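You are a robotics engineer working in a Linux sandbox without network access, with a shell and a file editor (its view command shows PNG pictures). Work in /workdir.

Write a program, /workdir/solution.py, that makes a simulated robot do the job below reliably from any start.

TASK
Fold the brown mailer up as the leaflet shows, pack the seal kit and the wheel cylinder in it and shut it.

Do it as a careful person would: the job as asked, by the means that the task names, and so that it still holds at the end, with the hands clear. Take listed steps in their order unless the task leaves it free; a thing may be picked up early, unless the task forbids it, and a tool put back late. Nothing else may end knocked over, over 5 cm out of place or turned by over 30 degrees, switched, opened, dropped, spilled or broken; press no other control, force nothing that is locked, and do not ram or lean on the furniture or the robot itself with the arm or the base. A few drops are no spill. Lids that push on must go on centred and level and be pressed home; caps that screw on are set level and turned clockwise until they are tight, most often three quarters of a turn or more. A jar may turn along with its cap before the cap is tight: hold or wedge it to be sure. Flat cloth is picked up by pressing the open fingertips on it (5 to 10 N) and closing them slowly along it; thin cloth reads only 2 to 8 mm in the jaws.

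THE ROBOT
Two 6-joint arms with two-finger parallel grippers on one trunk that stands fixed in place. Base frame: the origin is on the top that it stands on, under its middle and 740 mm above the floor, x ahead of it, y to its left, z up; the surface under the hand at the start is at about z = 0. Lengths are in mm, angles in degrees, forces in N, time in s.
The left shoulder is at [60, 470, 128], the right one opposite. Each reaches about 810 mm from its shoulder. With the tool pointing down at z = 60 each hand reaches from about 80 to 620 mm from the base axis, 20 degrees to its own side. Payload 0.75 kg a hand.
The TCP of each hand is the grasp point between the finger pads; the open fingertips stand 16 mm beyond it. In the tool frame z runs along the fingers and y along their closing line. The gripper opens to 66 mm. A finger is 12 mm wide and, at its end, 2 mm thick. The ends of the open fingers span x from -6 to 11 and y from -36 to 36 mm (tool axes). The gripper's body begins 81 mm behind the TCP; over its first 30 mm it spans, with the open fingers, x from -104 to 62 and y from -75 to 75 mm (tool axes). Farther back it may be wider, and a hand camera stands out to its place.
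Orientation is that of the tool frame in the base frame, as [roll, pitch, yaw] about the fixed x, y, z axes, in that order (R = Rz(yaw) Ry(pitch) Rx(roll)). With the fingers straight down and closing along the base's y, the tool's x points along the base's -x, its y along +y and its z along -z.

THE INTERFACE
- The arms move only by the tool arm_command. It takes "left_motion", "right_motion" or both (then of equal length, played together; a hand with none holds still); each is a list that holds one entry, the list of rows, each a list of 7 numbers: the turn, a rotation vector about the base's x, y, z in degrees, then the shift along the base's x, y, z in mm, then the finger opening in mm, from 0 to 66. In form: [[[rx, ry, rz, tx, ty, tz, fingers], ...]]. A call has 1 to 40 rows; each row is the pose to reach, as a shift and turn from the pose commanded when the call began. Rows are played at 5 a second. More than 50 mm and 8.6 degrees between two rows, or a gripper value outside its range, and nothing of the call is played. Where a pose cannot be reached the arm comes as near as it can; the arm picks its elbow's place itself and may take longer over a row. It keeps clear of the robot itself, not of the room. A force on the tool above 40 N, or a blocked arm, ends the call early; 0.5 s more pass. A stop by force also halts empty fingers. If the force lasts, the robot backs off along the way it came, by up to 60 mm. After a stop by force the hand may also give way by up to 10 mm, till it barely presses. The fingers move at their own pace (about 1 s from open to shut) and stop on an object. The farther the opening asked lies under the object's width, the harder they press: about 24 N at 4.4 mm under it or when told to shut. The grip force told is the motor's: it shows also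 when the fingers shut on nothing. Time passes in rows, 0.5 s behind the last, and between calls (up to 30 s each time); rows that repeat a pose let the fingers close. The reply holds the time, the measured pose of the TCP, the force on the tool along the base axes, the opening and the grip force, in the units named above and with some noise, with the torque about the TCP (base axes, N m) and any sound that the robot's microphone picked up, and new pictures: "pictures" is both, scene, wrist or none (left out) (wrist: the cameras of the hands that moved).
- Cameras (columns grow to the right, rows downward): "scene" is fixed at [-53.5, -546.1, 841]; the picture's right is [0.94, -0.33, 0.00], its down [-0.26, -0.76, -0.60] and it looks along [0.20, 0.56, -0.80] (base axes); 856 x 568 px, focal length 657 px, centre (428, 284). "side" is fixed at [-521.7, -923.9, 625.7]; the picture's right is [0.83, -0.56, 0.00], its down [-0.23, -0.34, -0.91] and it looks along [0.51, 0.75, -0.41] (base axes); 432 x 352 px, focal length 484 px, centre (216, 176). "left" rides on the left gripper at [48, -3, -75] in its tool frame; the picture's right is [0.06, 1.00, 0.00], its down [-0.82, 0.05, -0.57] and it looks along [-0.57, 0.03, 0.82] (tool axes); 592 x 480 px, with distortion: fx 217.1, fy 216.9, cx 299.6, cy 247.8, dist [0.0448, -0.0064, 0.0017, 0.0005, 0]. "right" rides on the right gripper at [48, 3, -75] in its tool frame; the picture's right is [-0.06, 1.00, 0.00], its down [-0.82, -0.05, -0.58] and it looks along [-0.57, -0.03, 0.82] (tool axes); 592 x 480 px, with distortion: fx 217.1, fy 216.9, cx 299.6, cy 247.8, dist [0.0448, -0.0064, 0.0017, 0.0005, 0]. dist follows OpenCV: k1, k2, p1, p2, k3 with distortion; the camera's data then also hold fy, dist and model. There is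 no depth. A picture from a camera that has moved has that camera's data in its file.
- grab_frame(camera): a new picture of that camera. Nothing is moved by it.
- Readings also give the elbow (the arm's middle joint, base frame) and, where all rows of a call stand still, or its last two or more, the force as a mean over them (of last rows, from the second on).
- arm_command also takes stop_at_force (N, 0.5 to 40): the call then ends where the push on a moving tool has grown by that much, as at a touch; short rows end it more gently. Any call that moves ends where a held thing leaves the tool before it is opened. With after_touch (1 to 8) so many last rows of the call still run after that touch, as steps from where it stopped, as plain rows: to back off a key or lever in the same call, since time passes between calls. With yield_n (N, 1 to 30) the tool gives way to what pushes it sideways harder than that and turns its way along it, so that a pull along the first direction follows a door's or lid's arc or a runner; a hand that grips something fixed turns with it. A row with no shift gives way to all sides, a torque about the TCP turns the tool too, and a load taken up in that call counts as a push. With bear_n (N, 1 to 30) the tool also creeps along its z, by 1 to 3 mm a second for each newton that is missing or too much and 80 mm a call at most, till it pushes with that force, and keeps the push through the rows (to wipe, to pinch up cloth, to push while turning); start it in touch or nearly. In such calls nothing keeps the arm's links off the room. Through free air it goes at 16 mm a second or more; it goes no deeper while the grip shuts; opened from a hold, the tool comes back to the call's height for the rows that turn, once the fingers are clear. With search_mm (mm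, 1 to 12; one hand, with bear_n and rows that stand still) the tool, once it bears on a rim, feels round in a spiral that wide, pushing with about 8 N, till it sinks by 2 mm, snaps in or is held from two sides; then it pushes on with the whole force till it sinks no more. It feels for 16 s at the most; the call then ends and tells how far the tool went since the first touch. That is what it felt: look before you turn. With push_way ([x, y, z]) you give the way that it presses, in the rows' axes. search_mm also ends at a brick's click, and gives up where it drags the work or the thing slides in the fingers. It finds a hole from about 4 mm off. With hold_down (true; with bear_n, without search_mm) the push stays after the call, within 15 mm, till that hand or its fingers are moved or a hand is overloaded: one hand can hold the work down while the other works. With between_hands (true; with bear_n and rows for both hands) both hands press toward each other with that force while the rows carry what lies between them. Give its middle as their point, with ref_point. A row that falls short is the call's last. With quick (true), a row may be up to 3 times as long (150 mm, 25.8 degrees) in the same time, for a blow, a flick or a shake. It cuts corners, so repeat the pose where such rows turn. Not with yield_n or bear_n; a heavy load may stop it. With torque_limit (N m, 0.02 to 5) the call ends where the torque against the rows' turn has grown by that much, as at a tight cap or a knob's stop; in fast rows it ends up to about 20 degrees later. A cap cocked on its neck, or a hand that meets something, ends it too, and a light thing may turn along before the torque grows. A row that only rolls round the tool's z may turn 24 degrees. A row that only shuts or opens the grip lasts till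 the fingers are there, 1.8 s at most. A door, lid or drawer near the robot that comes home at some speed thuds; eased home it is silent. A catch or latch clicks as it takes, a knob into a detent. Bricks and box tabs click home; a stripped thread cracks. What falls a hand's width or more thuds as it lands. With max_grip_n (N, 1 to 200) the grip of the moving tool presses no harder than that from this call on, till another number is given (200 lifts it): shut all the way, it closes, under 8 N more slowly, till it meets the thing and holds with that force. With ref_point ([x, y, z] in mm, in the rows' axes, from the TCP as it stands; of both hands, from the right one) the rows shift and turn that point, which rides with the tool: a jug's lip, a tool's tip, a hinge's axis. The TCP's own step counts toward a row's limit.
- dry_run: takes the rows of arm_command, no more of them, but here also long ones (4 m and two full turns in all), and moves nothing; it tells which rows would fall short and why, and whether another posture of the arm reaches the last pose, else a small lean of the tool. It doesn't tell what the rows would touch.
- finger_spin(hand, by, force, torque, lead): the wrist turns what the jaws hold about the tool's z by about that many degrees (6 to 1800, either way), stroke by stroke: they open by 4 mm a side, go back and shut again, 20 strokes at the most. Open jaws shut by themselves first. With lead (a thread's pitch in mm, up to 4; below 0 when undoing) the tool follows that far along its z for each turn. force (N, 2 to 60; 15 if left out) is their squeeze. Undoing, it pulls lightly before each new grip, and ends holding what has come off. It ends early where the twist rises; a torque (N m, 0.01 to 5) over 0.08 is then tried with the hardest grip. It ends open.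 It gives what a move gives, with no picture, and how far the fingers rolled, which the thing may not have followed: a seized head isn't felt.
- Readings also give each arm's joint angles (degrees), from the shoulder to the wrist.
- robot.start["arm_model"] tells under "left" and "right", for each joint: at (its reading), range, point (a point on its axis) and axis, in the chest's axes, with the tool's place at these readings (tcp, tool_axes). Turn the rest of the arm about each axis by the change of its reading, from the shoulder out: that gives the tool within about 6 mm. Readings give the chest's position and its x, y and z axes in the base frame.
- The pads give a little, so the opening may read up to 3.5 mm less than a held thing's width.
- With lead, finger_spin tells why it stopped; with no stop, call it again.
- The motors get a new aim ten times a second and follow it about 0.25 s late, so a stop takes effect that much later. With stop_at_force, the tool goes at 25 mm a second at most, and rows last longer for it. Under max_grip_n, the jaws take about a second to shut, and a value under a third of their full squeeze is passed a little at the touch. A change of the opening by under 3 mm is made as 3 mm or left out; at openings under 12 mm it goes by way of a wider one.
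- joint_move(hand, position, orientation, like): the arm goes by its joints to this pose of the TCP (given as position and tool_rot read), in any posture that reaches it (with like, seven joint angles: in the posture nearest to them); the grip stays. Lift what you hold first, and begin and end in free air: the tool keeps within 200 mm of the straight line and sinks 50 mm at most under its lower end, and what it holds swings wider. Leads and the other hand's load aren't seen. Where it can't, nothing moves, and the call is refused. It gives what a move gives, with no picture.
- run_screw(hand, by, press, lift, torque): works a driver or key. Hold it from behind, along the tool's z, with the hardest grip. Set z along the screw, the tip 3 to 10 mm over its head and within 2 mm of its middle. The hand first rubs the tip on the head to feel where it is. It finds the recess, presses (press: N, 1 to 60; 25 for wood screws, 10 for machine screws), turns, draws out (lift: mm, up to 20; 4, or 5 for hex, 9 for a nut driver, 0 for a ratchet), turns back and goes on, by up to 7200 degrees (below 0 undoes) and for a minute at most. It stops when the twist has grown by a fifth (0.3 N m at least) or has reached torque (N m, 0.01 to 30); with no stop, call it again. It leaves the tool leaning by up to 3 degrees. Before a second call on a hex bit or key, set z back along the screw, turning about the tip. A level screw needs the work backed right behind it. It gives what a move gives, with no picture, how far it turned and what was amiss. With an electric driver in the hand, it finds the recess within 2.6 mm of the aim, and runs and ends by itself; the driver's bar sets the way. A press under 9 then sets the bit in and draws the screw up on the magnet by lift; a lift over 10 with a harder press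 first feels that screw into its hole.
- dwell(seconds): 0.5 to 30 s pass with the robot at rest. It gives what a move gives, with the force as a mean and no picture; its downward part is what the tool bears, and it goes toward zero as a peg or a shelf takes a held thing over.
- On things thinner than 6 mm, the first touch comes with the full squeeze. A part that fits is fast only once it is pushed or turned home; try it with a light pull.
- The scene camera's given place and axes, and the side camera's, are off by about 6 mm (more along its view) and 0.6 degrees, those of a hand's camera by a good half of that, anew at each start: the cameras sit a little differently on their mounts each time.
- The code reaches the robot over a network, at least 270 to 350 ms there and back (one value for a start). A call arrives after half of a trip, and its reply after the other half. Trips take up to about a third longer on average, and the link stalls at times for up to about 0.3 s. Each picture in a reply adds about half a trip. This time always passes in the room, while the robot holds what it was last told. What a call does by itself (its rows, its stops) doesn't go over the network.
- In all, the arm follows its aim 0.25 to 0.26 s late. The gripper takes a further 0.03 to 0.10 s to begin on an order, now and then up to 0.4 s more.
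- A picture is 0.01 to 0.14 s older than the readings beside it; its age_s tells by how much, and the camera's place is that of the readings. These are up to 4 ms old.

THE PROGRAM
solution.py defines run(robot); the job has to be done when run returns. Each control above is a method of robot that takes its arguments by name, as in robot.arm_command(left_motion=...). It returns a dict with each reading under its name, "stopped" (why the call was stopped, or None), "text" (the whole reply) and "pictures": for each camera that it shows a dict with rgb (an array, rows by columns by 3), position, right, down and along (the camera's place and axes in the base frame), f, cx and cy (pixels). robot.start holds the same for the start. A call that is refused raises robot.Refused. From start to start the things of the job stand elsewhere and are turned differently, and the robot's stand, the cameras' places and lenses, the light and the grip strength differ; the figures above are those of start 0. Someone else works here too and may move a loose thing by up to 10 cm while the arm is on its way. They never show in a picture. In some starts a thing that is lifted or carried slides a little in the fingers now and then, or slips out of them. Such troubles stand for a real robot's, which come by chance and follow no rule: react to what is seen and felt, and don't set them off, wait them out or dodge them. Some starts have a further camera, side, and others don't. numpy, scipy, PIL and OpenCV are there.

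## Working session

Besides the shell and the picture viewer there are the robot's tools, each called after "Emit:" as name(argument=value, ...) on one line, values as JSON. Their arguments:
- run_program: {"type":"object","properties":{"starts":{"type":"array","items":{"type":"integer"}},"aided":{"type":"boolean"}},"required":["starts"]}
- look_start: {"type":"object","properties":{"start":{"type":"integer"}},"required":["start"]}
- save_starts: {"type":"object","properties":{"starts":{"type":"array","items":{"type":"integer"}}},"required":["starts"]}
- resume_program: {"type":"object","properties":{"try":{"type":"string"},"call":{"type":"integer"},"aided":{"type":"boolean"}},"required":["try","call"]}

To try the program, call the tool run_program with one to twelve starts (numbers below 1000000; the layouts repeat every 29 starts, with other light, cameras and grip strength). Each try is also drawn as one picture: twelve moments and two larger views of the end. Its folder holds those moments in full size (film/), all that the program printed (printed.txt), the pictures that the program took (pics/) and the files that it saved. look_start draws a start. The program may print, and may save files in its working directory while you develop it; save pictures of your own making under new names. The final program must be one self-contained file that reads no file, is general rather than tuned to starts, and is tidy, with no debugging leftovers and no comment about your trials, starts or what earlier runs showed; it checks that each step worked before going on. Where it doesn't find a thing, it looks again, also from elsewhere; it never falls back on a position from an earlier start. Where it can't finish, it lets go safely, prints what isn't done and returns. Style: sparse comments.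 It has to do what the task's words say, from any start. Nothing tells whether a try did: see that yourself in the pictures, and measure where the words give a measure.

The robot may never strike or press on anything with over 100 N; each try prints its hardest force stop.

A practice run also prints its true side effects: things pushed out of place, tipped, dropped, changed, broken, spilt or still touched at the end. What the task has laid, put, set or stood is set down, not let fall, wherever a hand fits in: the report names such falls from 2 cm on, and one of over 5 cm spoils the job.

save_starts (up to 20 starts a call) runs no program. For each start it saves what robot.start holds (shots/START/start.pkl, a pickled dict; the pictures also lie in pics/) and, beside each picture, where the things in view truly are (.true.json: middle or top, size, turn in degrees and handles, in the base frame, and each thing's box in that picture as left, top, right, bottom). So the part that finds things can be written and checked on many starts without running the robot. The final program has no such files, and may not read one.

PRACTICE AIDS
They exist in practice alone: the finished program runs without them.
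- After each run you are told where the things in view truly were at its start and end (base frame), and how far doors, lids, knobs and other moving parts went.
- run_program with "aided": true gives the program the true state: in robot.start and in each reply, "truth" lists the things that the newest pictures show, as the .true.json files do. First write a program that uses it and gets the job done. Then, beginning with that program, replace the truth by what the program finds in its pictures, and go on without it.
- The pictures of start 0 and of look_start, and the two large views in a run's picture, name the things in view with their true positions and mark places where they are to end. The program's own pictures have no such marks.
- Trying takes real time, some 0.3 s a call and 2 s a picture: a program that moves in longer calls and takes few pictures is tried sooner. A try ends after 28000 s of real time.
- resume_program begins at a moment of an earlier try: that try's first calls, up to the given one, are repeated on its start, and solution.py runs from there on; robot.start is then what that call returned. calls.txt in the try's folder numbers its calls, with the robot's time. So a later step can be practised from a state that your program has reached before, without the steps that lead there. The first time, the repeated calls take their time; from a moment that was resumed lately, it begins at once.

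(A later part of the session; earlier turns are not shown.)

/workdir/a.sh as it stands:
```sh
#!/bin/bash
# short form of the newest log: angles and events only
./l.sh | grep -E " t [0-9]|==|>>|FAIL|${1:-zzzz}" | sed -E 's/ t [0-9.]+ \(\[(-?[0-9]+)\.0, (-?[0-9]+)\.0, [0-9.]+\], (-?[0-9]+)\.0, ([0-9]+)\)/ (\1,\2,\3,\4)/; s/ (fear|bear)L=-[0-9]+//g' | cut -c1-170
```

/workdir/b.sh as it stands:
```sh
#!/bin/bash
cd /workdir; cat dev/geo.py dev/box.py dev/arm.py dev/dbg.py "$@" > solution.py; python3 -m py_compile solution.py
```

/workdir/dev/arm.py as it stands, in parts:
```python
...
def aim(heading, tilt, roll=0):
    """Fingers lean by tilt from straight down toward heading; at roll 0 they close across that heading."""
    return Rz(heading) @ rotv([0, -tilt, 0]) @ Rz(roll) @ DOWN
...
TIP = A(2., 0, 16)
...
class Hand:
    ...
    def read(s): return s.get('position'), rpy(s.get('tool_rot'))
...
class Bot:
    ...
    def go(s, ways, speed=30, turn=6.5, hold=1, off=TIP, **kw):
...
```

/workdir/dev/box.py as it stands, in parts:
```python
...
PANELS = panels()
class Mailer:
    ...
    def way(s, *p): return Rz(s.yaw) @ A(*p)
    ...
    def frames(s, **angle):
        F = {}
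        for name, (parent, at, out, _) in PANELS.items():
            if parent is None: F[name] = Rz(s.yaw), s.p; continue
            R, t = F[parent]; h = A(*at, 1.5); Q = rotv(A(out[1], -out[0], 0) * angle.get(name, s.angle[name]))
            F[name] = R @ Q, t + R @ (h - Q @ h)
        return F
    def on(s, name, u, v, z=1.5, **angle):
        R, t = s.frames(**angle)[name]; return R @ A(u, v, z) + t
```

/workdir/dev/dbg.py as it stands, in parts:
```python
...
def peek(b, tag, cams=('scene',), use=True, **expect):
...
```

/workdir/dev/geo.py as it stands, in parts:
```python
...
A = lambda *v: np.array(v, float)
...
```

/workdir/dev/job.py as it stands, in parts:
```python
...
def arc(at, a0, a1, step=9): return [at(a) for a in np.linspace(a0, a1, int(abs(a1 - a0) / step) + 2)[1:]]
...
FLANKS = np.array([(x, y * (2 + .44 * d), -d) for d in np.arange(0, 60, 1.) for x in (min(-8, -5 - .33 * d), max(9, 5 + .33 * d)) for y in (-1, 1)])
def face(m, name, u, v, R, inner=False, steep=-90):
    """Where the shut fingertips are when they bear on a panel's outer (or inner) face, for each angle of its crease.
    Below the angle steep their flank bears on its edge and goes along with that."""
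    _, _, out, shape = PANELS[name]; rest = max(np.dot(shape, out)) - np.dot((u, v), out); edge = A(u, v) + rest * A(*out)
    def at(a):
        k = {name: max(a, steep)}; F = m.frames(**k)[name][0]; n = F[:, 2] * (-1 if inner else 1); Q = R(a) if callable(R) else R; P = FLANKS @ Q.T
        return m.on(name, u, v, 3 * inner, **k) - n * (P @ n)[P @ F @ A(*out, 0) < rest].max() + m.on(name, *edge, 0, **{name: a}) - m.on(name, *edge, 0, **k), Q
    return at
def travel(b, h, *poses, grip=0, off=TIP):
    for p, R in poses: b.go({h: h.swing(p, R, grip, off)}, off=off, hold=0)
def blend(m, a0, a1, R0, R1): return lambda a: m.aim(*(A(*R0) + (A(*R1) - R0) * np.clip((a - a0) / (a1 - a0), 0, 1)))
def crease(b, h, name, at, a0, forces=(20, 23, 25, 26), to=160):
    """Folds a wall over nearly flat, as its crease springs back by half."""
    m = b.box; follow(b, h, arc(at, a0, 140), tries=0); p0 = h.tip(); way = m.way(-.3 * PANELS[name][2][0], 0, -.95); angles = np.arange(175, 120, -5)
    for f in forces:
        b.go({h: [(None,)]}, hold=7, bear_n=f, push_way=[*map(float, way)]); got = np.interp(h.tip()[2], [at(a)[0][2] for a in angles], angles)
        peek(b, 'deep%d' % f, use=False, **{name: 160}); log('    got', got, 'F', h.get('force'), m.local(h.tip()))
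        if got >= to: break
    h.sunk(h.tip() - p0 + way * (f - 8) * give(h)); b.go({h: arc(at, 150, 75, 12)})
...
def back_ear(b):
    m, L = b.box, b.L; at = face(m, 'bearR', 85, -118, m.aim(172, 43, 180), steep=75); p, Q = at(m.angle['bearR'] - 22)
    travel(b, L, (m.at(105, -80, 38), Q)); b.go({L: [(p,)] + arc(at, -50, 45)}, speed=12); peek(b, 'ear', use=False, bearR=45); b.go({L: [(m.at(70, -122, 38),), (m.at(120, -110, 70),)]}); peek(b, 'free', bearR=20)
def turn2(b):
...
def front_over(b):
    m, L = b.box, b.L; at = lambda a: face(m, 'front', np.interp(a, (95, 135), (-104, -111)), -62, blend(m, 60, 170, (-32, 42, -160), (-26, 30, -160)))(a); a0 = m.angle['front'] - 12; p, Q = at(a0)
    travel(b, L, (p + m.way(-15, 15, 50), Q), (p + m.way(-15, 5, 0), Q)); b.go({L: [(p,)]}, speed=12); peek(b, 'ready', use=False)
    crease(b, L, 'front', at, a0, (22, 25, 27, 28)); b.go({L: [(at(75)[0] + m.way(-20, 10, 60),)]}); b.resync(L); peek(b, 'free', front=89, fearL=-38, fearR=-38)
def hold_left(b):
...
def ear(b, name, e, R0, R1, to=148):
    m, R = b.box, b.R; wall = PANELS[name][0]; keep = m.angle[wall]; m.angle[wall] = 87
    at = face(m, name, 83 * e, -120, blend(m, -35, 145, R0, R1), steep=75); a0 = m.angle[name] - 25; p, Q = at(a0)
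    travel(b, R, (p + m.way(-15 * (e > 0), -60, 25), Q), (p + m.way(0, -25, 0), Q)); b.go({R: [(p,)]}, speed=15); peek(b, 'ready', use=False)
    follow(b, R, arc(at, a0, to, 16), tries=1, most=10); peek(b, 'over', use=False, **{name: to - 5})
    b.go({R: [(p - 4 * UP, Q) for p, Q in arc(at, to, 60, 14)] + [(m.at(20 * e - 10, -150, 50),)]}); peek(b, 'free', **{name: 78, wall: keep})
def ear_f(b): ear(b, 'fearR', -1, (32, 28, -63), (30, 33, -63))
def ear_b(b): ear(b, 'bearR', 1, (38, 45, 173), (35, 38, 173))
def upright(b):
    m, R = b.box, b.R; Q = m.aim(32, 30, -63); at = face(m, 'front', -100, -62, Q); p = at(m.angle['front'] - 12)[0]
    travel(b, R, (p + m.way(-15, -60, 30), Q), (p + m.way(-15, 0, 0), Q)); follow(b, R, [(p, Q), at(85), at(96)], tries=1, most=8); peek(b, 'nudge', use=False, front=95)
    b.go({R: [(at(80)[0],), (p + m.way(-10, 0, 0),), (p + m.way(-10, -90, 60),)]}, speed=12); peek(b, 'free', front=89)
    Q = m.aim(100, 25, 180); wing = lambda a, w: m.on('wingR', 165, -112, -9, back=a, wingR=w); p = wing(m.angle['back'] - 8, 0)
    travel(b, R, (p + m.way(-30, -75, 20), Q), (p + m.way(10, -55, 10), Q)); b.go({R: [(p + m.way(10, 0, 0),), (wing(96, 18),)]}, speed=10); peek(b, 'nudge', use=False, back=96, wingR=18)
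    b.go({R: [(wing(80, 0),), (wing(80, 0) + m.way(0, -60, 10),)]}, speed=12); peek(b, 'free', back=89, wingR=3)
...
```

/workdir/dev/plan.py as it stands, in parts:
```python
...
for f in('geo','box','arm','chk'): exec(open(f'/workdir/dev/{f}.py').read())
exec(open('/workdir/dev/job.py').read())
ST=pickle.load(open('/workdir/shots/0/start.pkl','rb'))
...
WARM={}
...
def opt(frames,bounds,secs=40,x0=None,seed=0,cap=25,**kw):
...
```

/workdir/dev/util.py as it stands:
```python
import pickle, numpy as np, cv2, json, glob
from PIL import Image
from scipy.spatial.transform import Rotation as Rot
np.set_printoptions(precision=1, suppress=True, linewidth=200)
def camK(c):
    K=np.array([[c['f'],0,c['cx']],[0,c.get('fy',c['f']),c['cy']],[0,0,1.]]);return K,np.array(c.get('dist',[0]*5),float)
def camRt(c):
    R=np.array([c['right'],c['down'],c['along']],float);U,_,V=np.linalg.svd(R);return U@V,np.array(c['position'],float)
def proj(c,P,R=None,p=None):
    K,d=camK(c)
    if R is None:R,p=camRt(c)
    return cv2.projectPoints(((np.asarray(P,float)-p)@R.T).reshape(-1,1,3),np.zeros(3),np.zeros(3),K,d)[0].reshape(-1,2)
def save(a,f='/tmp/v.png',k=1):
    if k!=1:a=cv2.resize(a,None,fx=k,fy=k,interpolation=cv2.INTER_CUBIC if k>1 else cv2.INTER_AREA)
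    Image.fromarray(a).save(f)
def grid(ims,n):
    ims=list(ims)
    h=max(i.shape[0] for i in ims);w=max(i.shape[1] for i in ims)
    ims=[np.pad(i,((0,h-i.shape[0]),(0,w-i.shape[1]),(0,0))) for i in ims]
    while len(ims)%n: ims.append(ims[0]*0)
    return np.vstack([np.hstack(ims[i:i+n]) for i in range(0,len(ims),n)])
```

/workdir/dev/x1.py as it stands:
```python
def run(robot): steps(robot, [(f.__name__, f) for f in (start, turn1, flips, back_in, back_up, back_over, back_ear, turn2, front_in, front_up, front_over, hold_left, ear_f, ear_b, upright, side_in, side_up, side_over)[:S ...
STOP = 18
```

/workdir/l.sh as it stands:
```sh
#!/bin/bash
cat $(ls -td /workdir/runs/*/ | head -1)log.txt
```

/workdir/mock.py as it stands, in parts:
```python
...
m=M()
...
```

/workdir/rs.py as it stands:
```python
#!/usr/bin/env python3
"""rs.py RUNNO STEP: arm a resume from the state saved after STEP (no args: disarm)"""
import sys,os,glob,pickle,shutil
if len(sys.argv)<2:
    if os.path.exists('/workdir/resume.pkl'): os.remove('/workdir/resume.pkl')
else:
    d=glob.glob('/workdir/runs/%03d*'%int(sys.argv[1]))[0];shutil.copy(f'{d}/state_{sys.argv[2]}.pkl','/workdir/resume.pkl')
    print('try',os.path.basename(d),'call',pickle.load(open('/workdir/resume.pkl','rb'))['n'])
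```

```bash
cd /workdir; ./a.sh "got|hold|under"; ./v.py w=560 n=3 deep22 ear_ free deep27 failed_scene | tail -1
```

```text
== back_over
81 up (147,128,51,0) front=10 back=64 lid=9 tuck=17 innerR=12
83 down (146,124,51,0) front=10 back=57 lid=22 tuck=15 innerR=12
94 deep20 (145,121,52,0) front=10 back=146 lid=15 tuck=21 bearR=-19 innerR=12
    got 148.12810948838805 F [-2.7 12.9 21. ] [-12.9 -61.8  41.7]
96 deep23 (145,120,52,0) front=10 back=152 lid=4 tuck=27 bearR=-39 innerR=12
    got 153.3643185338734 F [-1.3 14.5 26.3] [-16.6 -61.9  36.5]
98 deep25 (145,120,52,0) front=10 back=163 lid=-12 tuck=30 bearR=-76 innerR=12
    got 164.36969840571604 F [-4.4 17.  26.5] [-21.8 -62.1  24.8]
102 free (146,122,52,0) front=10 back=96 lid=5 tuck=16 bearR=-38 innerR=12
== back_ear
105 ear (146,122,52,0) front=10 back=97 lid=5 tuck=16 bearR=-38 innerR=12
107 free (146,122,52,0) front=10 back=92 lid=5 tuck=16 bearR=-38 innerR=12
== turn2
  hold l [-0.9  0.   1.4] F [-0.6  1.8 10.3] [0.12, 0.07, -0.05]
115 pressed (146,121,52,0) back=92 bearR=-38 innerR=12
117 moved (261,161,9,0) back=91 bearR=-38 innerR=12
119 moved (267,161,6,0) back=91 bearR=-38 innerR=12
123 shifted (267,159,6,0) front=6 back=91 lid=4 bearR=-38 innerR=12
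== front_in
  hold r [ 5.   8.3 -1.6] F [-2.5 -4.2 20.8] [0.09, 0.25, 0.3]
129 held (268,161,7,0) front=6 back=91 lid=4 bearR=-38 innerR=12
135 under l tip [-107.6  -41.7    4.5] err [-8.2 -3.7  4.7] F [-9. -9.  2.] w 65.9
== front_up
146 up (280,165,2,1) front=80 back=91 lid=4 tuck=16 bearR=-38 innerR=12
148 free (280,165,2,0) front=39 back=91 lid=4 tuck=16 bearR=-38 innerR=12
== front_over
152 ready (280,165,2,0) front=39 back=91 lid=4 tuck=16 bearR=-38 innerR=12
167 deep22 (289,162,-1,0) front=150 back=91 lid=4 tuck=16 fearR=-28 bearR=-38 innerR=12
    got 146.5764428301626 F [-11.4  12.1  23.1] [  2.6 -66.8  35.6]
169 deep25 (291,162,-2,0) front=158 back=91 lid=4 tuck=16 fearR=-59 bearR=-38 innerR=12
    got 155.34508397533858 F [-10.6   8.7  26.7] [  6.9 -72.3  28.7]
170 >> stopped in row 8 (left hand): the force on the tool passed its limit at 40 N (the readings are from after the stop); the commanded pose is now the measured one
FAILED stop
173 failed (291,162,-2,0) front=161 back=91 lid=4 tuck=16 fearR=-73 bearR=-38 innerR=12
```

View /tmp/v.png

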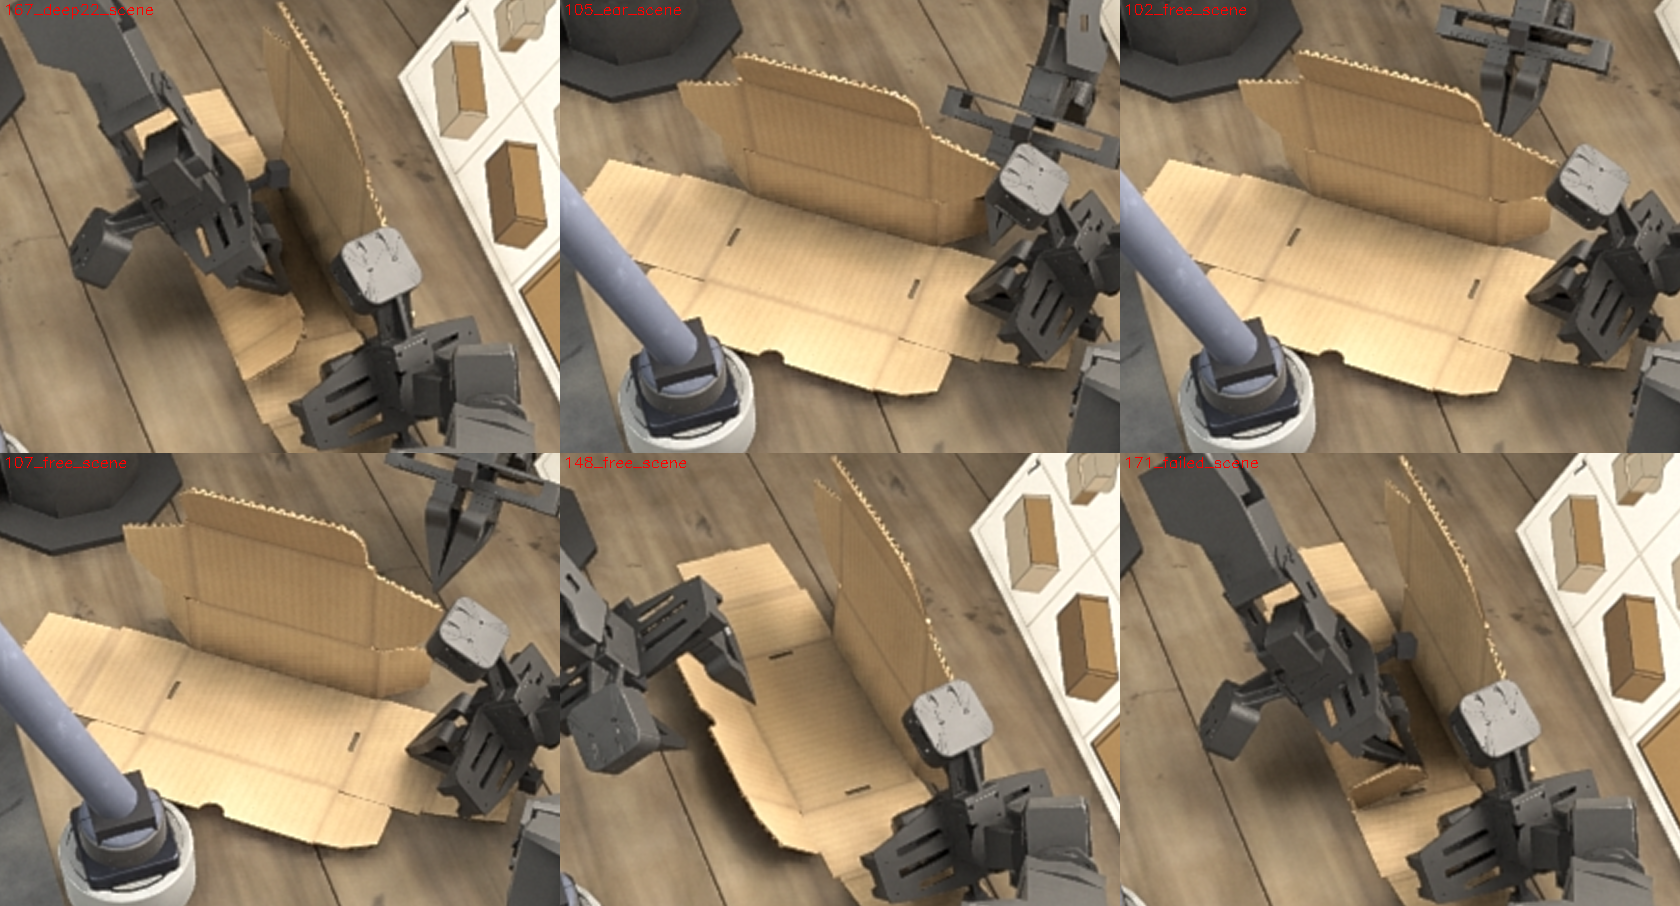

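```bash
cd /workdir; python3 - <<'E'
import re
s=open('dev/job.py').read()
old=s[s.index('def face('):s.index('def travel(')]
new='''def face(m, name, u, v, R, inner=False, top=99):
    """Where the shut fingertips are when they, or their flanks up to top above them, bear on a panel's outer (or inner) face, for each angle of its crease."""
    _, _, out, shape = PANELS[name]; rest = max(np.dot(shape, out)) - np.dot((u, v), out)
    def at(a):
        F = m.frames(**{name: a})[name][0]; n = F[:, 2] * (-1 if inner else 1); Q = R(a) if callable(R) else R; P = FLANKS @ Q.T
        return m.on(name, u, v, 3 * inner, **{name: a}) - n * (P @ n)[(P @ F @ A(*out, 0) < rest) & (P[:, 2] < top)].max(), Q
    return at
'''
s=s.replace(old,new)
s=s.replace("face(m, 'bearR', 85, -118, m.aim(172, 43, 180), steep=75)","face(m, 'bearR', 85, -116, m.aim(172, 43, 180), top=25)").replace("arc(at, -50, 45)}, speed=12); peek(b, 'ear', use=False, bearR=45); b.go({L: [(m.at(70, -122, 38),)","arc(at, -50, 68)}, speed=12); peek(b, 'ear', use=False, bearR=65); b.go({L: [(m.at(60, -122, 38),)")
s=s.replace("at = face(m, name, 83 * e, -120, blend(m, -35, 145, R0, R1), steep=75); a0 = m.angle[name] - 25","at = lambda a: face(m, name, 83 * e, np.interp(a, (40, 110), (-115, -120)), blend(m, -35, 145, R0, R1), top=26)(a); a0 = m.angle[name] - 22")
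s=s.replace("crease(b, L, 'front', at, a0, (22, 25, 27, 28))","crease(b, L, 'front', at, a0, (22, 24, 25, 26), 154)")
open('dev/job.py','w').write(s)
E
./b.sh dev/job.py dev/x1.py; ./rs.py 55 back_over; OWN=1 ./mock.py 0 draw 30 40 ear ready 2>&1 | grep -v -E "deep|roll"
```

```text
try 055_start0 call 102
ear hh:4(rail/rail) lbox:-6(finger/wingR)
free hh:12(rail/rail)
pressed lway:-6(rail/tuck) lfix:7(rail/polefoot)
moved lfix:11(rail/polefoot)
shifted lbox:4(rail/tuck)
held lbox:4(rail/tuck)
up lway:11(rail/tuck) lfix:14(block/pole)
free lfix:21(block/pole)
ready lfix:22(block/pole)
free 
held lway:-8(rail/tuck) lbox:-2(cam/wingL)
ready rway:2(tip/fearR) lbox:-2(cam/wingL)
over lbox:-2(cam/wingL) rbox:1(finger/front)
free lbox:-2(cam/wingL)
ready rway:-3(rail/wingR) rwp:7(/) rbox:-12(rail/wingR)
over hh:22(rail/rail) rwp:11(/)
free lbox:-2(cam/wingL)
nudge lbox:-2(cam/wingL)
free lbox:-2(cam/wingL)
nudge lbox:-2(cam/wingL)
free lbox:3(cam/wingL)
up lbox:3(cam/wingL)
free lbox:3(cam/wingL)
ready rway:6(tip/innerR) lbox:3(cam/wingL)
push lbox:3(cam/wingL) rbox:-0(finger/innerR)
pinch hh:16(rail/rail) lbox:3(cam/wingL) rbox:-6(finger/innerR)
open lbox:3(cam/wingL)
mock ok
left [  30.  -20.   70.  -63.   29. -152.] [ 96.  25. 139.  54. 106.  92.] maxstep [6. 6. 9. 9. 6. 9.]
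right [  48.    4.   52.  -51.   17. -116.] [ 86.  47. 116.  72.  74. 132.] maxstep [ 3.  6.  7.  6.  6. 10.]
```

```bash
cd /workdir; python3 - <<'E'
s=open('dev/job.py').read()
s=s.replace("peek(b, 'free', bearR=20)","peek(b, 'free', bearR=28, back=88)").replace("arc(at, -50, 68)","arc(at, -50, 62)").replace("bearR=65","bearR=62")
s=s.replace("a0 = m.angle[name] - 22","a0 = m.angle[name] - 15")
s=s.replace("ear(b, 'bearR', 1, (38, 45, 173), (35, 38, 173))","ear(b, 'bearR', 1, (75, 42, 178), (35, 36, 173))")
open('dev/job.py','w').write(s)
E
./b.sh dev/job.py dev/x1.py; OWN=1 Q=1 ./mock.py 0 draw 30,100 40 ear over 2>&1 | grep -v -E "deep|roll"
```

```text
ear [53. 64. 61.] [  53.   62. -105.] hh:4(rail/rail) lbox:-4(finger/wingR)
free [46. 76. 57.] [  53.   62. -105.] hh:12(rail/rail)
pressed [ 3. 52. 42.] [  53.   62. -105.] lfix:7(rail/polefoot)
moved [  3.  47. -22.] [ 72.  30. -97.] lfix:11(rail/polefoot)
shifted [  3.  60. -22.] [ 63.  34. -88.] 
held [  3.  60. -22.] [ 67.  35. -96.] 
up [-48.  50.  13.] [ 67.  35. -96.] lfix:14(block/pole)
free [-44.  60.  18.] [ 67.  35. -96.] lfix:21(block/pole)
ready [-63.  43. -41.] [ 67.  35. -96.] lfix:22(block/pole)
free [-46.  52. -65.] [ 67.  35. -96.] 
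held [  35.   29. -152.] [ 59.  40. -89.] 
ready [  35.   29. -152.] [-27.  47. 130.] rway:0(tip/fearR) lbox:5(cam/lid)
over [  35.   29. -152.] [-30.  45. 127.] lbox:5(cam/lid) rbox:1(finger/front)
free [  35.   29. -152.] [-30.  39. 127.] 
ready [  35.   29. -152.] [ 23.  17. 158.] rway:11(cam/wingR) rwp:5(/) rbox:-4(cam/wingR)
FAIL ValueError('unreachable right [322.3  45.8  33.3] [ 62.7  27.5  96.7   4.   16.1 175. ]') [('ear_b', 465, "def ear_b(b): ear(b, 'bearR', 1, (75, 42, 178), (35, 36, 173))"), ('ear', 462, "follow(b, R, arc(at, a0, to, 16), tries=1, most=10); peek(b, 'over', use=False, **{name: t"), ('follow', 381, "if b.go({h: [(p + lag, R)]}, speed=9, off=off, hold=0)['stopped']: return None")]
left [  30.  -20.   70.  -63.   29. -152.] [ 96.  25. 139.  53. 106.  92.] maxstep [6. 6. 9. 9. 6. 9.]
right [  50.   15.   77.  -30.   15. -104.] [ 85.  36. 109.  72.  60. 174.] maxstep [ 2.  6.  7.  6.  6. 10.]
```

View /tmp/v.png

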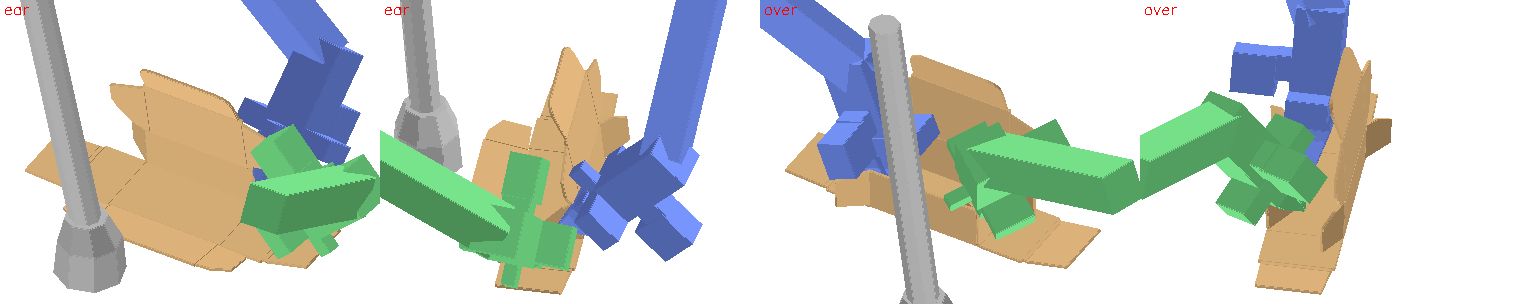

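```bash
cd /workdir; cat > /tmp/o12.py <<'E'
exec(open('/workdir/dev/plan.py').read())
m.p,m.yaw=A(266,158,0),5.
W=dict(front=86,back=86,lid=4,innerR=12,fearL=-38,bearL=-38,tuck=15)
def pre(**k): m.angle.update(dict.fromkeys(PANELS,0.));m.angle.update(W);m.angle.update(k)
def ear(name,e,a,Q,h,r,**k):
    pre();p,Q=face(m,name,(51.5+h)*e,-85-r,Q,top=58-h)(a);return dict(W,**{name:max(a,-38)},**k),(p,Q,0,TIP)
which=sys.argv[1]
name,e,other,AS,x0={'1':('bearR',1,dict(fearR=-38),(-50,-10,40,80),[125,105,45,50,0,30,32]),'2':('bearR',1,dict(fearR=-38),(28,70,105,148),[38,35,45,38,173,30,34]),'f':('fearR',-1,dict(bearR=80),(-52,0,50,100,148),[32,30,28,33,-63,32,34])}[which]
def F(h0,h1,t0,t1,roll,h,r):
    P=lambda k,*v:np.interp(k,(AS[0],AS[-1]),v)
    return [(a,dict(R=r)) for a,r in [ear(name,e,k,m.aim(P(k,h0,h1),P(k,t0,t1),roll),h,r,**other) for k in AS]]
H=(90,160) if which=='1' else (0,130)
x=opt(F,dict(h0=H,h1=H,t0=(10,58),t1=(10,58),roll=(-180,180),h=(24,34),r=(30,36)),70,skip=('base',name),x0=x0)
print(which,[WARM[k,'R'][3:].round() for k in range(len(AS))])
E
export OMP_NUM_THREADS=1; (python3 /tmp/o12.py 1; python3 /tmp/o12.py f) > /tmp/a.txt & python3 /tmp/o12.py 2; wait; cat /tmp/a.txt
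```

```text
12 h0=33 h1=31 t0=41 t1=38 roll=150 h=33 r=36 | 3Rbox:17(rail/front) 0Rwp:19(/) 0Rbox:19(cam/wingR) 2Rbox:20(rail/fearR) 0Rfbox:20(finger/wingR) 1Rbox:22(cam/wingR)
11 h0=28 h1=15 t0=42 t1=30 roll=159 h=29 r=35 | 3Rbox:14(cam/wingR) 0Rbox:14(cam/wingR) 2Rbox:19(rail/fearR) 1Rbox:20(rail/fearR) 0Rwp:22(/) 0Rfbox:22(finger/wingR)
2 [array([-52.,  30., -83.]), array([-43.,  41., -84.]), array([-36.,  50., -88.]), array([-29.,  61., -93.])]
-15 h0=90 h1=90 t0=10 t1=58 roll=47 h=29 r=31 | 0Rbox:-13(rail/wingR) 0Rleaf:-11(cam/leaflet) 1Rleaf:-6(cam/leaflet) 0Relbow:-5(/) 1Rbox:-1(rail/wingR) 2Rbox:-0(rail/wingR)
-19 h0=96 h1=135 t0=13 t1=10 roll=85 h=34 r=35 | 0Rleaf:-15(cam/leaflet) 2Rbox:-15(rail/wingR) 1Rbox:-14(rail/wingR) 3Rbox:-13(rail/wingR) 1Rleaf:-5(cam/leaflet) 3Rfbox:3(finger/wingR)
1 [array([   9.,   87., -128.]), array([  10.,   77., -143.]), array([  10.,   78., -156.]), array([  10.,   82., -164.])]
13 h0=83 h1=45 t0=26 t1=13 roll=135 h=34 r=33 | 3Rfbox:22(finger/front) 4Rfbox:23(finger/front) 3Rbox:24(cam/wingR) 4Rbox:25(cam/wingR) 0Rroll:25(/) 0Rwp:29(/)
13 h0=0 h1=72 t0=10 t1=23 roll=105 h=30 r=35 | 4Rfbox:20(finger/front) 3Rbox:24(cam/wingR) 4Rbox:24(cam/wingR) 3Rfbox:24(finger/front) 2Rfbox:25(finger/front) 1Rfbox:28(finger/front)
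f [array([-10.,  74., -27.]), array([-12.,  62., -45.]), array([-11.,  55., -68.]), array([ -5.,  50., -91.]), array([   3.,   48., -113.])]
```

```bash
cd /workdir; python3 - <<'E'
s=open('dev/job.py').read()
s=s.replace("ear(b, 'bearR', 1, (75, 42, 178), (35, 36, 173))","ear(b, 'bearR', 1, (33, 42, 150), (31, 38, 150))")
s=s.replace("ear(b, 'fearR', -1, (32, 28, -63), (30, 33, -63))","ear(b, 'fearR', -1, (60, 24, 135), (55, 24, 135))")
s=s.replace("Q = m.aim(32, 30, -63); at = face(m, 'front', -100, -62, Q)","Q = m.aim(30, 30, 135); at = face(m, 'front', -100, -62, Q)")
s=s.replace("p + m.way(-15 * (e > 0), -60, 25), Q), (p + m.way(0, -25, 0), Q))","p + m.way(-15, -60, 25), Q), (p + m.way(-10 * (e < 0), -28, 0), Q))")
open('dev/job.py','w').write(s)
s=open('dev/x1.py').read().replace("ear_f, ear_b","ear_b, ear_f");open('dev/x1.py','w').write(s)
E
./b.sh dev/job.py dev/x1.py; OWN=1 Q=1 ./mock.py 0 2>&1 | grep -v -E "deep|roll" | tail -19
```

```text
ready [  35.   29. -152.] [-41.  28. -85.] rway:3(rail/wingR) rbox:-9(finger/wingR)
over [  35.   29. -152.] [-35.  41. -84.] hh:19(rail/rail)
free [  35.   29. -152.] [-48.  30. -72.] hh:23(rail/rail)
ready [  35.   29. -152.] [  -8.   40. -111.] rfix:14(block/polefoot) lbox:5(cam/lid)
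over [  35.   29. -152.] [  -6.   46. -114.] rfix:21(block/polefoot) lbox:5(cam/lid) rbox:-2(finger/fearR)
free [  35.   29. -152.] [  -4.   37. -121.] 
nudge [  35.   29. -152.] [-27.  52. -70.] rfix:9(block/pole) lbox:-2(finger/front)
free [  35.   29. -152.] [-28.  51. -68.] rfix:13(block/pole)
nudge [  35.   29. -152.] [ 21.  66. 131.] lbox:-2(cam/wingL)
free [  35.   29. -152.] [ 23.  68. 122.] lbox:3(cam/wingL)
up [  35.   29. -152.] [31. 44. 45.] lbox:3(cam/wingL)
free [  35.   29. -152.] [50. 36. 14.] lbox:3(cam/wingL)
ready [  35.   29. -152.] [ -11.   49. -111.] rway:6(tip/innerR) lbox:3(cam/wingL)
push [  35.   29. -152.] [ -10.   66. -108.] lbox:3(cam/wingL) rbox:-0(finger/innerR)
pinch [  35.   29. -152.] [ -14.   74. -103.] hh:16(rail/rail) lbox:3(cam/wingL) rbox:-6(finger/innerR)
open [  35.   29. -152.] [ -14.   74. -103.] lbox:3(cam/wingL)
mock ok
left [  30.  -20.   70.  -63.   29. -152.] [ 96.  25. 139.  53. 106.  92.] maxstep [6. 6. 9. 9. 6. 9.]
right [  48.    4.   49.  -48.   24. -121.] [ 87.  47. 116.  72.  74. 131.] maxstep [ 4.  6.  7. 11.  6. 13.]
```

```bash
cd /workdir; python3 - <<'E'
s=open('dev/job.py').read()
s=s.replace("ear(b, 'fearR', -1, (60, 24, 135), (55, 24, 135))","ear(b, 'fearR', -1, (32, 28, -63), (30, 33, -63))")
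s=s.replace("Q = m.aim(30, 30, 135); at = face(m, 'front', -100, -62, Q)","Q = m.aim(32, 30, -63); at = face(m, 'front', -100, -62, Q)")
open('dev/job.py','w').write(s)
E
./b.sh dev/job.py dev/x1.py; OWN=1 ./mock.py 0 2>&1 | grep -v -E "deep|roll" | tail -19 | head -8
```

```text
ready rway:3(rail/wingR) rbox:-9(finger/wingR)
over hh:19(rail/rail)
free hh:23(rail/rail)
ready lbox:5(cam/lid)
over lbox:5(cam/lid) rbox:1(finger/front)
free 
nudge lbox:-2(finger/front)
free 
```

Emit:
resume_program(try="055_start0", call=102, aided=true)

```text
start 0: the program ran to its end; ended at 262 s after 52 calls; force stops 1, the hardest at 40 N; side effects: parcel right side is still touched; picture: runs/056_start0/film.png
truly, at the start (base frame, mm): brown mailer middle [159.0, 145.0, 2.0], turned -79.0 degrees; seal kit middle [77.0, -302.0, 20.0], turned 164.0 degrees; brown mailer inside top [163.0, 146.0, 3.0], turned -79.0 degrees; wheel cylinder middle [104.0, -210.0, 25.0], turned 164.0 degrees; brown mailer right lid wing middle [341.0, 77.0, 2.0], turned to 0.0 degrees (shut 90.0, open 0.0); brown mailer right back ear middle [260.0, 55.0, 2.0], turned to 0.0 degrees (shut 90.0, open 0.0); brown mailer lid middle [322.0, 176.0, 2.0], turned to -0.0 degrees (shut 90.0, open 0.0); brown mailer tuck flap middle [399.0, 191.0, 2.0], turned to -0.0 degrees (shut 90.0, open 0.0); brown mailer back wall middle [241.0, 161.0, 2.0], turned to -0.0 degrees (shut 90.0, open 0.0); blue shorts middle [345.0, -374.0, 33.0], its own corners (two of the hem, then the upper outer ends) [[337.0, -426.0, 1.0], [454.0, -421.0, 1.0], [468.0, -313.0, 3.0], [319.0, -286.0, 3.0]], the middle of its top edge [424.0, -358.0, 1.0], 18% lying open; box leaflet middle [577.0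, 127.0, 133.0], turned -96.0 degrees; brown mailer right outer wall middle [182.0, 26.0, 2.0], turned to -0.0 degrees (shut 90.0, open 0.0); brown mailer right wall top middle [188.0, -9.0, 2.0], turned to -0.0 degrees (shut 90.0, open 0.0); brown mailer right inner wall middle [195.0, -43.0, 2.0], turned to -0.0 degrees (shut 90.0, open 0.0); brown mailer left lid wing middle [303.0, 275.0, 2.0], turned to 0.0 degrees (shut 90.0, open 0.0); brown mailer left back ear middle [220.0, 266.0, 2.0], turned to 0.0 degrees (shut 90.0, open 0.0)
truly, at the end (base frame, mm): brown mailer middle [282.0, 166.0, 2.0], turned -89.0 degrees; seal kit middle [77.0, -302.0, 20.0], turned 164.0 degrees; brown mailer inside top [286.0, 166.0, 3.0], turned -89.0 degrees; wheel cylinder middle [104.0, -210.0, 25.0], turned 164.0 degrees; brown mailer right wall top middle [285.0, 9.0, 2.0], turned to 1.3 degrees (shut 90.0, open 0.0); brown mailer right outer wall middle [285.0, 45.0, 2.0], turned to -0.0 degrees (shut 90.0, open 0.0); brown mailer right inner wall middle [286.0, -25.0, 9.0], turned to 11.9 degrees (shut 90.0, open 0.0); brown mailer right back ear middle [335.0, 60.0, 33.0], turned to 3.7 degrees (shut 90.0, open 0.0); brown mailer front wall middle [205.0, 164.0, 21.0], turned to 38.1 degrees (shut 90.0, open 0.0); brown mailer right front ear middle [208.0, 56.0, 20.0], turned to -1.2 degrees (shut 90.0, open 0.0); brown mailer right lid wing middle [334.0, 66.0, 116.0], turned to 0.2 degrees (shut 90.0, open 0.0); brown mailer back wall middle [334.0, 167.0, 34.0], turned to 88.9 degrees (shut 90.0, open 0.0); brown mailer left front ear middle [203.0, 272.0, 21.0], turned to 0.3 degrees (shut 90.0, open 0.0); brown mailer lid middle [331.0, 167.0, 116.0], turned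 to 4.4 degrees (shut 90.0, open 0.0); brown mailer left outer wall middle [279.0, 287.0, 2.0], turned to 0.0 degrees (shut 90.0, open 0.0); brown mailer tuck flap middle [319.0, 167.0, 193.0], turned to 15.2 degrees (shut 90.0, open 0.0)
truly, parts that move: brown mailer right lid wing turns from 90 (shut) to 0 (open) degrees: 0 at the start, 0 to 0.2 on the way, 0.2 at the end; brown mailer right back ear turns from 90 (shut) to 0 (open) degrees: 0 at the start, -76.5 to 18.1 on the way, 3.7 at the end; brown mailer lid turns from 90 (shut) to 0 (open) degrees: -0 at the start, -12.5 to 22.5 on the way, 4.4 at the end; brown mailer tuck flap turns from 90 (shut) to 0 (open) degrees: -0 at the start, -0 to 30.1 on the way, 15.2 at the end; brown mailer back wall turns from 90 (shut) to 0 (open) degrees: -0 at the start, -0 to 162.7 on the way, 88.9 at the end; brown mailer right outer wall turns from 90 (shut) to 0 (open) degrees: -0 at the start, -2.8 to 3 on the way, -0 at the end; brown mailer right wall top turns from 90 (shut) to 0 (open) degrees: -0 at the start, -0 to 2.8 on the way, 1.3 at the end; brown mailer right inner wall turns from 90 (shut) to 0 (open) degrees: -0 at the start, -0 to 11.9 on the way, 11.9 at the end
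```

```bash
cd /workdir; ./a.sh "got|hold|under|pinch"
```

```text
== back_ear
105 ear (146,121,52,1) front=10 back=105 lid=5 tuck=16 bearR=18 outerR=-3 topR=3 innerR=12
107 free (146,122,52,0) front=10 back=96 lid=4 tuck=16 bearR=4 topR=2 innerR=12
== turn2
  hold l [-0.5 -0.4  1.9] F [ 0.7 -1.4 11.4] [0.29, 0.07, -0.06]
115 pressed (146,121,52,0) back=90 bearR=4 topR=2 innerR=12
117 moved (261,160,9,0) back=89 bearR=4 innerR=12
119 moved (267,160,7,0) back=89 bearR=4 innerR=12
123 shifted (267,159,7,0) front=6 back=89 lid=4 bearR=4 innerR=12
== front_in
  hold r [ 4.1  6.6 -1.7] F [-3.  -5.3 21.6] [0.04, 0.25, 0.32]
129 held (268,161,7,0) front=6 back=89 lid=4 bearR=4 innerR=12
135 under l tip [-107.5  -41.9    4.3] err [-8.1 -3.9  4.5] F [-7. -8.  0.] w 65.9
== front_up
146 up (282,166,1,3) front=77 back=89 lid=4 tuck=15 fearR=-2 bearR=4 outerR=3 topR=2 innerR=12
148 free (282,166,1,0) front=38 back=89 lid=4 tuck=15 bearR=4 topR=2 innerR=12
== front_over
151 >> stopped in row 3 (left hand): the force on the tool passed its limit at 40 N (the readings are from after the stop); the commanded pose is now the measured one
FAILED stop
154 failed (282,166,1,0) front=38 back=89 lid=4 tuck=15 bearR=4 innerR=12
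```

```bash
cd /workdir; python3 - <<'E'
s=open('dev/job.py').read()
s=s.replace("a0 = m.angle['front'] - 12; p, Q = at(a0)\n    travel(b, L, (p + m.way(-15, 15, 50), Q), (p + m.way(-15, 5, 0), Q))","a0 = max(m.angle['front'] - 3, 35); p, Q = at(a0)\n    travel(b, L, (p + m.way(-22, 15, 50), Q), (p + m.way(-22, 5, 3), Q))")
open('dev/job.py','w').write(s)
E
./b.sh dev/job.py dev/x1.py; ./rs.py 56 front_up; OWN=1 ./mock.py 0 2>&1 | grep -v -E "deep|roll" | head -9
```

```text
try 056_start0 call 148
ready lfix:21(block/pole)
free hh:23(rail/block)
held lbox:3(cam/wingL)
ready rway:-5(rail/wingR) rbox:-14(finger/wingR)
over hh:19(rail/rail)
free hh:23(rail/rail) lbox:3(cam/wingL)
ready lbox:3(cam/wingL)
over lbox:3(cam/wingL) rbox:1(finger/front)
free lbox:3(cam/wingL)
```

Emit:
resume_program(try="056_start0", call=148, aided=true)

```text
start 0: the program crashed; ended at 368 s after 78 calls; force stops 0; side effects: parcel is still touched; parcel lid is still touched; picture: runs/057_start0/film.png
truly, at the start (base frame, mm): brown mailer middle [159.0, 145.0, 2.0], turned -79.0 degrees; seal kit middle [77.0, -302.0, 20.0], turned 164.0 degrees; brown mailer inside top [163.0, 146.0, 3.0], turned -79.0 degrees; wheel cylinder middle [104.0, -210.0, 25.0], turned 164.0 degrees; brown mailer right lid wing middle [341.0, 77.0, 2.0], turned to 0.0 degrees (shut 90.0, open 0.0); brown mailer right back ear middle [260.0, 55.0, 2.0], turned to 0.0 degrees (shut 90.0, open 0.0); brown mailer lid middle [322.0, 176.0, 2.0], turned to -0.0 degrees (shut 90.0, open 0.0); brown mailer tuck flap middle [399.0, 191.0, 2.0], turned to -0.0 degrees (shut 90.0, open 0.0); brown mailer back wall middle [241.0, 161.0, 2.0], turned to -0.0 degrees (shut 90.0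, open 0.0); blue shorts middle [345.0, -374.0, 33.0], its own corners (two of the hem, then the upper outer ends) [[337.0, -426.0, 1.0], [454.0, -421.0, 1.0], [468.0, -313.0, 3.0], [319.0, -286.0, 3.0]], the middle of its top edge [424.0, -358.0, 1.0], 18% lying open; box leaflet middle [577.0, 127.0, 133.0], turned -96.0 degrees; brown mailer right outer wall middle [182.0, 26.0, 2.0], turned to -0.0 degrees (shut 90.0, open 0.0); brown mailer right wall top middle [188.0, -9.0, 2.0], turned to -0.0 degrees (shut 90.0, open 0.0); brown mailer right inner wall middle [195.0, -43.0, 2.0], turned to -0.0 degrees (shut 90.0, open 0.0); brown mailer left lid wing middle [303.0, 275.0, 2.0], turned to 0.0 degrees (shut 90.0, open 0.0); brown mailer left back ear middle [220.0, 266.0, 2.0], turned to 0.0 degrees (shut 90.0, open 0.0)
truly, at the end (base frame, mm): brown mailer middle [322.0, 174.0, 2.0], turned -68.0 degrees; seal kit middle [77.0, -302.0, 20.0], turned 164.0 degrees; brown mailer inside top [325.0, 176.0, 3.0], turned -68.0 degrees; wheel cylinder middle [104.0, -210.0, 25.0], turned 164.0 degrees; brown mailer front wall middle [274.0, 155.0, 34.0], turned to 90.8 degrees (shut 90.0, open 0.0); brown mailer left front ear middle [224.0, 248.0, 33.0], turned to -31.8 degrees (shut 90.0, open 0.0); brown mailer left outer wall middle [277.0, 287.0, 2.0], turned to 0.8 degrees (shut 90.0, open 0.0); brown mailer back wall middle [372.0, 194.0, 34.0], turned to 86.0 degrees (shut 90.0, open 0.0); brown mailer left back ear middle [346.0, 295.0, 32.0], turned to -37.4 degrees (shut 90.0, open 0.0); brown mailer right front ear middle [316.0, 56.0, 33.0], turned to 4.1 degrees (shut 90.0, open 0.0); brown mailer left wall top middle [263.0, 320.0, 2.0], turned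 to 0.1 degrees (shut 90.0, open 0.0); brown mailer left lid wing middle [339.0, 290.0, 116.0], turned to 0.1 degrees (shut 90.0, open 0.0); brown mailer lid middle [377.0, 196.0, 116.0], turned to 0.5 degrees (shut 90.0, open 0.0); brown mailer right inner wall middle [393.0, -3.0, 9.0], turned to 12.0 degrees (shut 90.0, open 0.0); brown mailer left inner wall middle [250.0, 352.0, 3.0], turned to 0.1 degrees (shut 90.0, open 0.0); brown mailer right wall top middle [380.0, 29.0, 2.0], turned to 1.3 degrees (shut 90.0, open 0.0)
truly, parts that move: brown mailer right lid wing turns from 90 (shut) to 0 (open) degrees: 0 at the start, -0.9 to 5.7 on the way, 0.4 at the end; brown mailer right back ear turns from 90 (shut) to 0 (open) degrees: 0 at the start, -37.6 to 27.5 on the way, 4.9 at the end; brown mailer lid turns from 90 (shut) to 0 (open) degrees: -0 at the start, -0 to 4.8 on the way, 0.5 at the end; brown mailer tuck flap turns from 90 (shut) to 0 (open) degrees: -0 at the start, -0 to 15.8 on the way, 15.2 at the end; brown mailer back wall turns from 90 (shut) to 0 (open) degrees: -0 at the start, -0 to 104.8 on the way, 86 at the end; brown mailer right outer wall turns from 90 (shut) to 0 (open) degrees: -0 at the start, -2.8 to 3 on the way, 0.1 at the end; brown mailer right wall top turns from 90 (shut) to 0 (open) degrees: -0 at the start, -0 to 2.8 on the way, 1.3 at the end; brown mailer right inner wall turns from 90 (shut) to 0 (open) degrees: -0 at the start, -0 to 12 on the way, 12 at the end
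Traceback (most recent call last):
  File "solution.py", line 489, in run
    def run(robot): steps(robot, [(f.__name__, f) for f in (start, turn1, flips, back_in, back_up, back_over, back_ear, turn2, front_in, front_up, front_over, hold_left, ear_b, ear_f, upright, side_in, side_up, side_over)[:STOP]])
                    ~~~~~^^^^^^^^^^^^^^^^^^^^^^^^^^^^^^^^^^^^^^^^^^^^^^^^^^^^^^^^^^^^^^^^^^^^^^^^^^^^^^^^^^^^^^^^^^^^^^^^^^^^^^^^^^^^^^^^^^^^^^^^^^^^^^^^^^^^^^^^^^^^^^^^^^^^^^^^^^^^^^^^^^^^^^^^^^^^^^^^^^^^^^^^^^^^^^^^^^^^^^^^^^^^^
  File "solution.py", line 296, in steps
    try: f(b)
         ~^^^
  File "solution.py", line 471, in upright
    travel(b, R, (p + m.way(-30, -75, 20), Q), (p + m.way(10, -55, 10), Q)); b.go({R: [(p + m.way(10, 0, 0),), (wing(96, 18),)]}, speed=10); peek(b, 'nudge', use=False, back=96, wingR=18)
    ~~~~~~^^^^^^^^^^^^^^^^^^^^^^^^^^^^^^^^^^^^^^^^^^^^^^^^^^^^^^^^^^^^^^^^^
  File "solution.py", line 413, in travel
    for p, R in poses: b.go({h: h.swing(p, R, grip, off)}, off=off, hold=0)
                                ~~~~~~~^^^^^^^^^^^^^^^^^
  File "solution.py", line 200, in swing
    if q1 is None: raise ValueError('unreachable %s %s' % (s.name, p))
                   ^^^^^^^^^^^^^^^^^^^^^^^^^^^^^^^^^^^^^^^^^^^^^^^^^^^
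ValueError: unreachable right [443.   21.2 130.5]
```

```bash
cd /workdir; ./a.sh "got|hold|under|pinch"
```

```text
== front_over
152 ready (282,166,1,0) front=38 back=89 lid=4 tuck=15 bearR=4 topR=2 innerR=12
166 deep22 (291,163,-2,0) front=150 back=89 lid=4 tuck=15 fearR=-29 bearR=4 topR=2 innerR=12
    got 147.13686953352504 F [-12.5  16.9  23.1] [  2.9 -66.4  35.1]
168 deep24 (294,162,-3,0) front=159 back=89 lid=4 tuck=15 fearR=-60 bearR=4 topR=2 innerR=12
    got 156.2822746064639 F [-9.7 12.7 23.3] [  8.2 -68.   27.9]
172 free (294,162,-3,0) front=91 back=89 lid=4 tuck=15 fearR=-32 bearR=4 topR=2 innerR=12
== hold_left
  hold l [-0.1 -2.3 -1.3] F [-5.6  5.9 18.1] [-0.08, -0.2, 0.05]
181 held (294,162,-3,0) front=91 back=89 fearR=-32 bearR=4 innerR=12
== ear_b
185 ready (302,166,3,0) front=90 back=91 bearR=15 wingR=6 innerR=12
196 over (302,165,3,0) front=90 back=91 fearR=-32 bearR=5
198 free (302,165,3,0) front=79 back=91 fearR=-32 bearR=5 innerR=12
== ear_f
202 ready (302,165,3,0) front=79 back=91 fearR=-32 innerR=12
216 over (322,175,21,1) front=99 back=86 fearR=29 bearR=5 outerR=-2 topR=2
218 free (322,175,22,0) front=91 back=86 fearR=4 innerR=12
== upright
224 nudge (322,174,22,0) front=92 back=86 fearR=4 bearR=5
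226 free (322,174,22,0) front=91 back=86 fearR=4 innerR=12
```

```bash
cd /workdir; ./l.sh | sed -n '/== hold_left/,$p' | grep lack | cut -c1-150; ./v.py w=560 n=3 181_held 185_ready 196_over 202_ready 216_over 224_nudge | tail -1
```

```text
    lack [-0.7 -0.3  0.3] lag [0.7 0.8 1.6] F [ -5. -19.   0.] other [-2.  6. 18.]
    lack [ 1.1 -0.4  0.9] lag [ 7.9 -1.6  1.7] F [-10. -18.   2.] other [ 5.  5. 14.]
    lack [ 1.4 -0.9  1. ] lag [0.  1.4 1.3] F [-14. -14.  -2.] other [ 2.  5. 14.]Traceback (most recent call last):
  File "/workdir/./v.py", line 28, in <module>
    save(grid(ims,min(n,len(ims))))
         ~~~~^^^^^^^^^^^^^^^^^^^^^
  File "/workdir/dev/util.py", line 18, in grid
    h=max(i.shape[0] for i in ims);w=max(i.shape[1] for i in ims)
ValueError: max() iterable argument is empty
```

View /tmp/v.png

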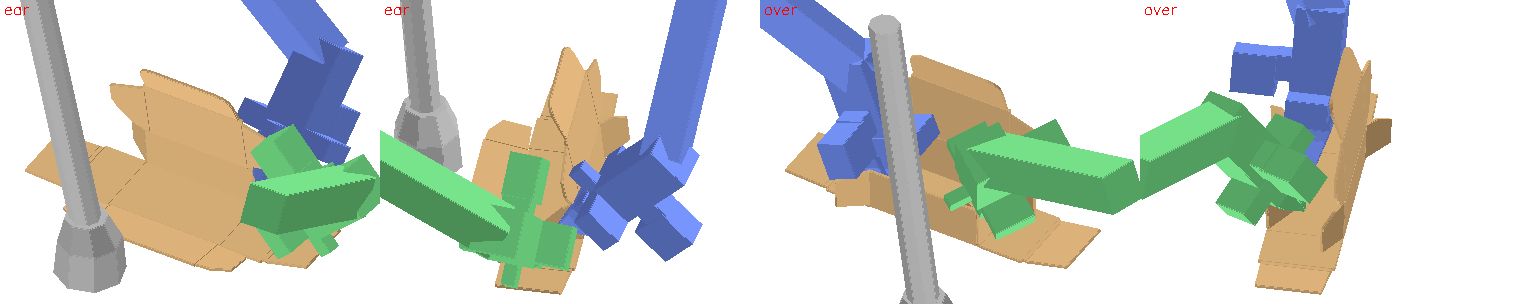

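```bash
cd /workdir; cat v.py | head -30; ./v.py w=480 n=3 held ready over | tail -1
```

```text
#!/usr/bin/env python3
"""v.py [run] pattern... : montage of saved pkl pictures of a run (default newest)"""
import sys,os; sys.path.insert(0,'/workdir/dev')
from util import *
a=sys.argv[1:]
runs=sorted(glob.glob('/workdir/runs/*'),key=os.path.getmtime)
run=runs[-1]
if a and a[0].startswith('@'): run=sorted(glob.glob('/workdir/runs/'+a.pop(0)[1:]+'*'))[0]
W=420;n=3
while a and a[0][:2] in('w=','n='):
    k=a.pop(0)
    if k[0]=='w':W=int(k[2:])
    else:n=int(k[2:])
fs=[f for p in a for f in sorted(glob.glob(f'{run}/[0-9]*{p}*.pkl'))]
ims=[]
for f in fs:
    r,last=pickle.load(open(f,'rb'))
    for k,c in r['pictures'].items():
        im=c['rgb']
        if k in('scene','side'):
            m=[t for t in r.get('truth') or [] if t['name']=='brown mailer']
            ctr=np.array(m[0]['centre'] if m else [200,100,0.])+[20,0,50]
            q=proj(c,[ctr])[0];s=230*c['f']/np.linalg.norm(ctr-c['position'])
            M=np.array([[W/2/s,0,W/2-q[0]*W/2/s],[0,W/2/s,W*.405-q[1]*W/2/s]])
            im=cv2.warpAffine(im,M,(W,int(W*.81)),flags=cv2.INTER_CUBIC)
        else: im=cv2.resize(im[::-1,::-1],(W,int(W*.81)),interpolation=cv2.INTER_AREA)
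        im=np.ascontiguousarray(im);cv2.putText(im,os.path.basename(f)[:-4],(3,14),0,.5,(255,0,0),1);ims.append(im)
save(grid(ims,min(n,len(ims))))
```

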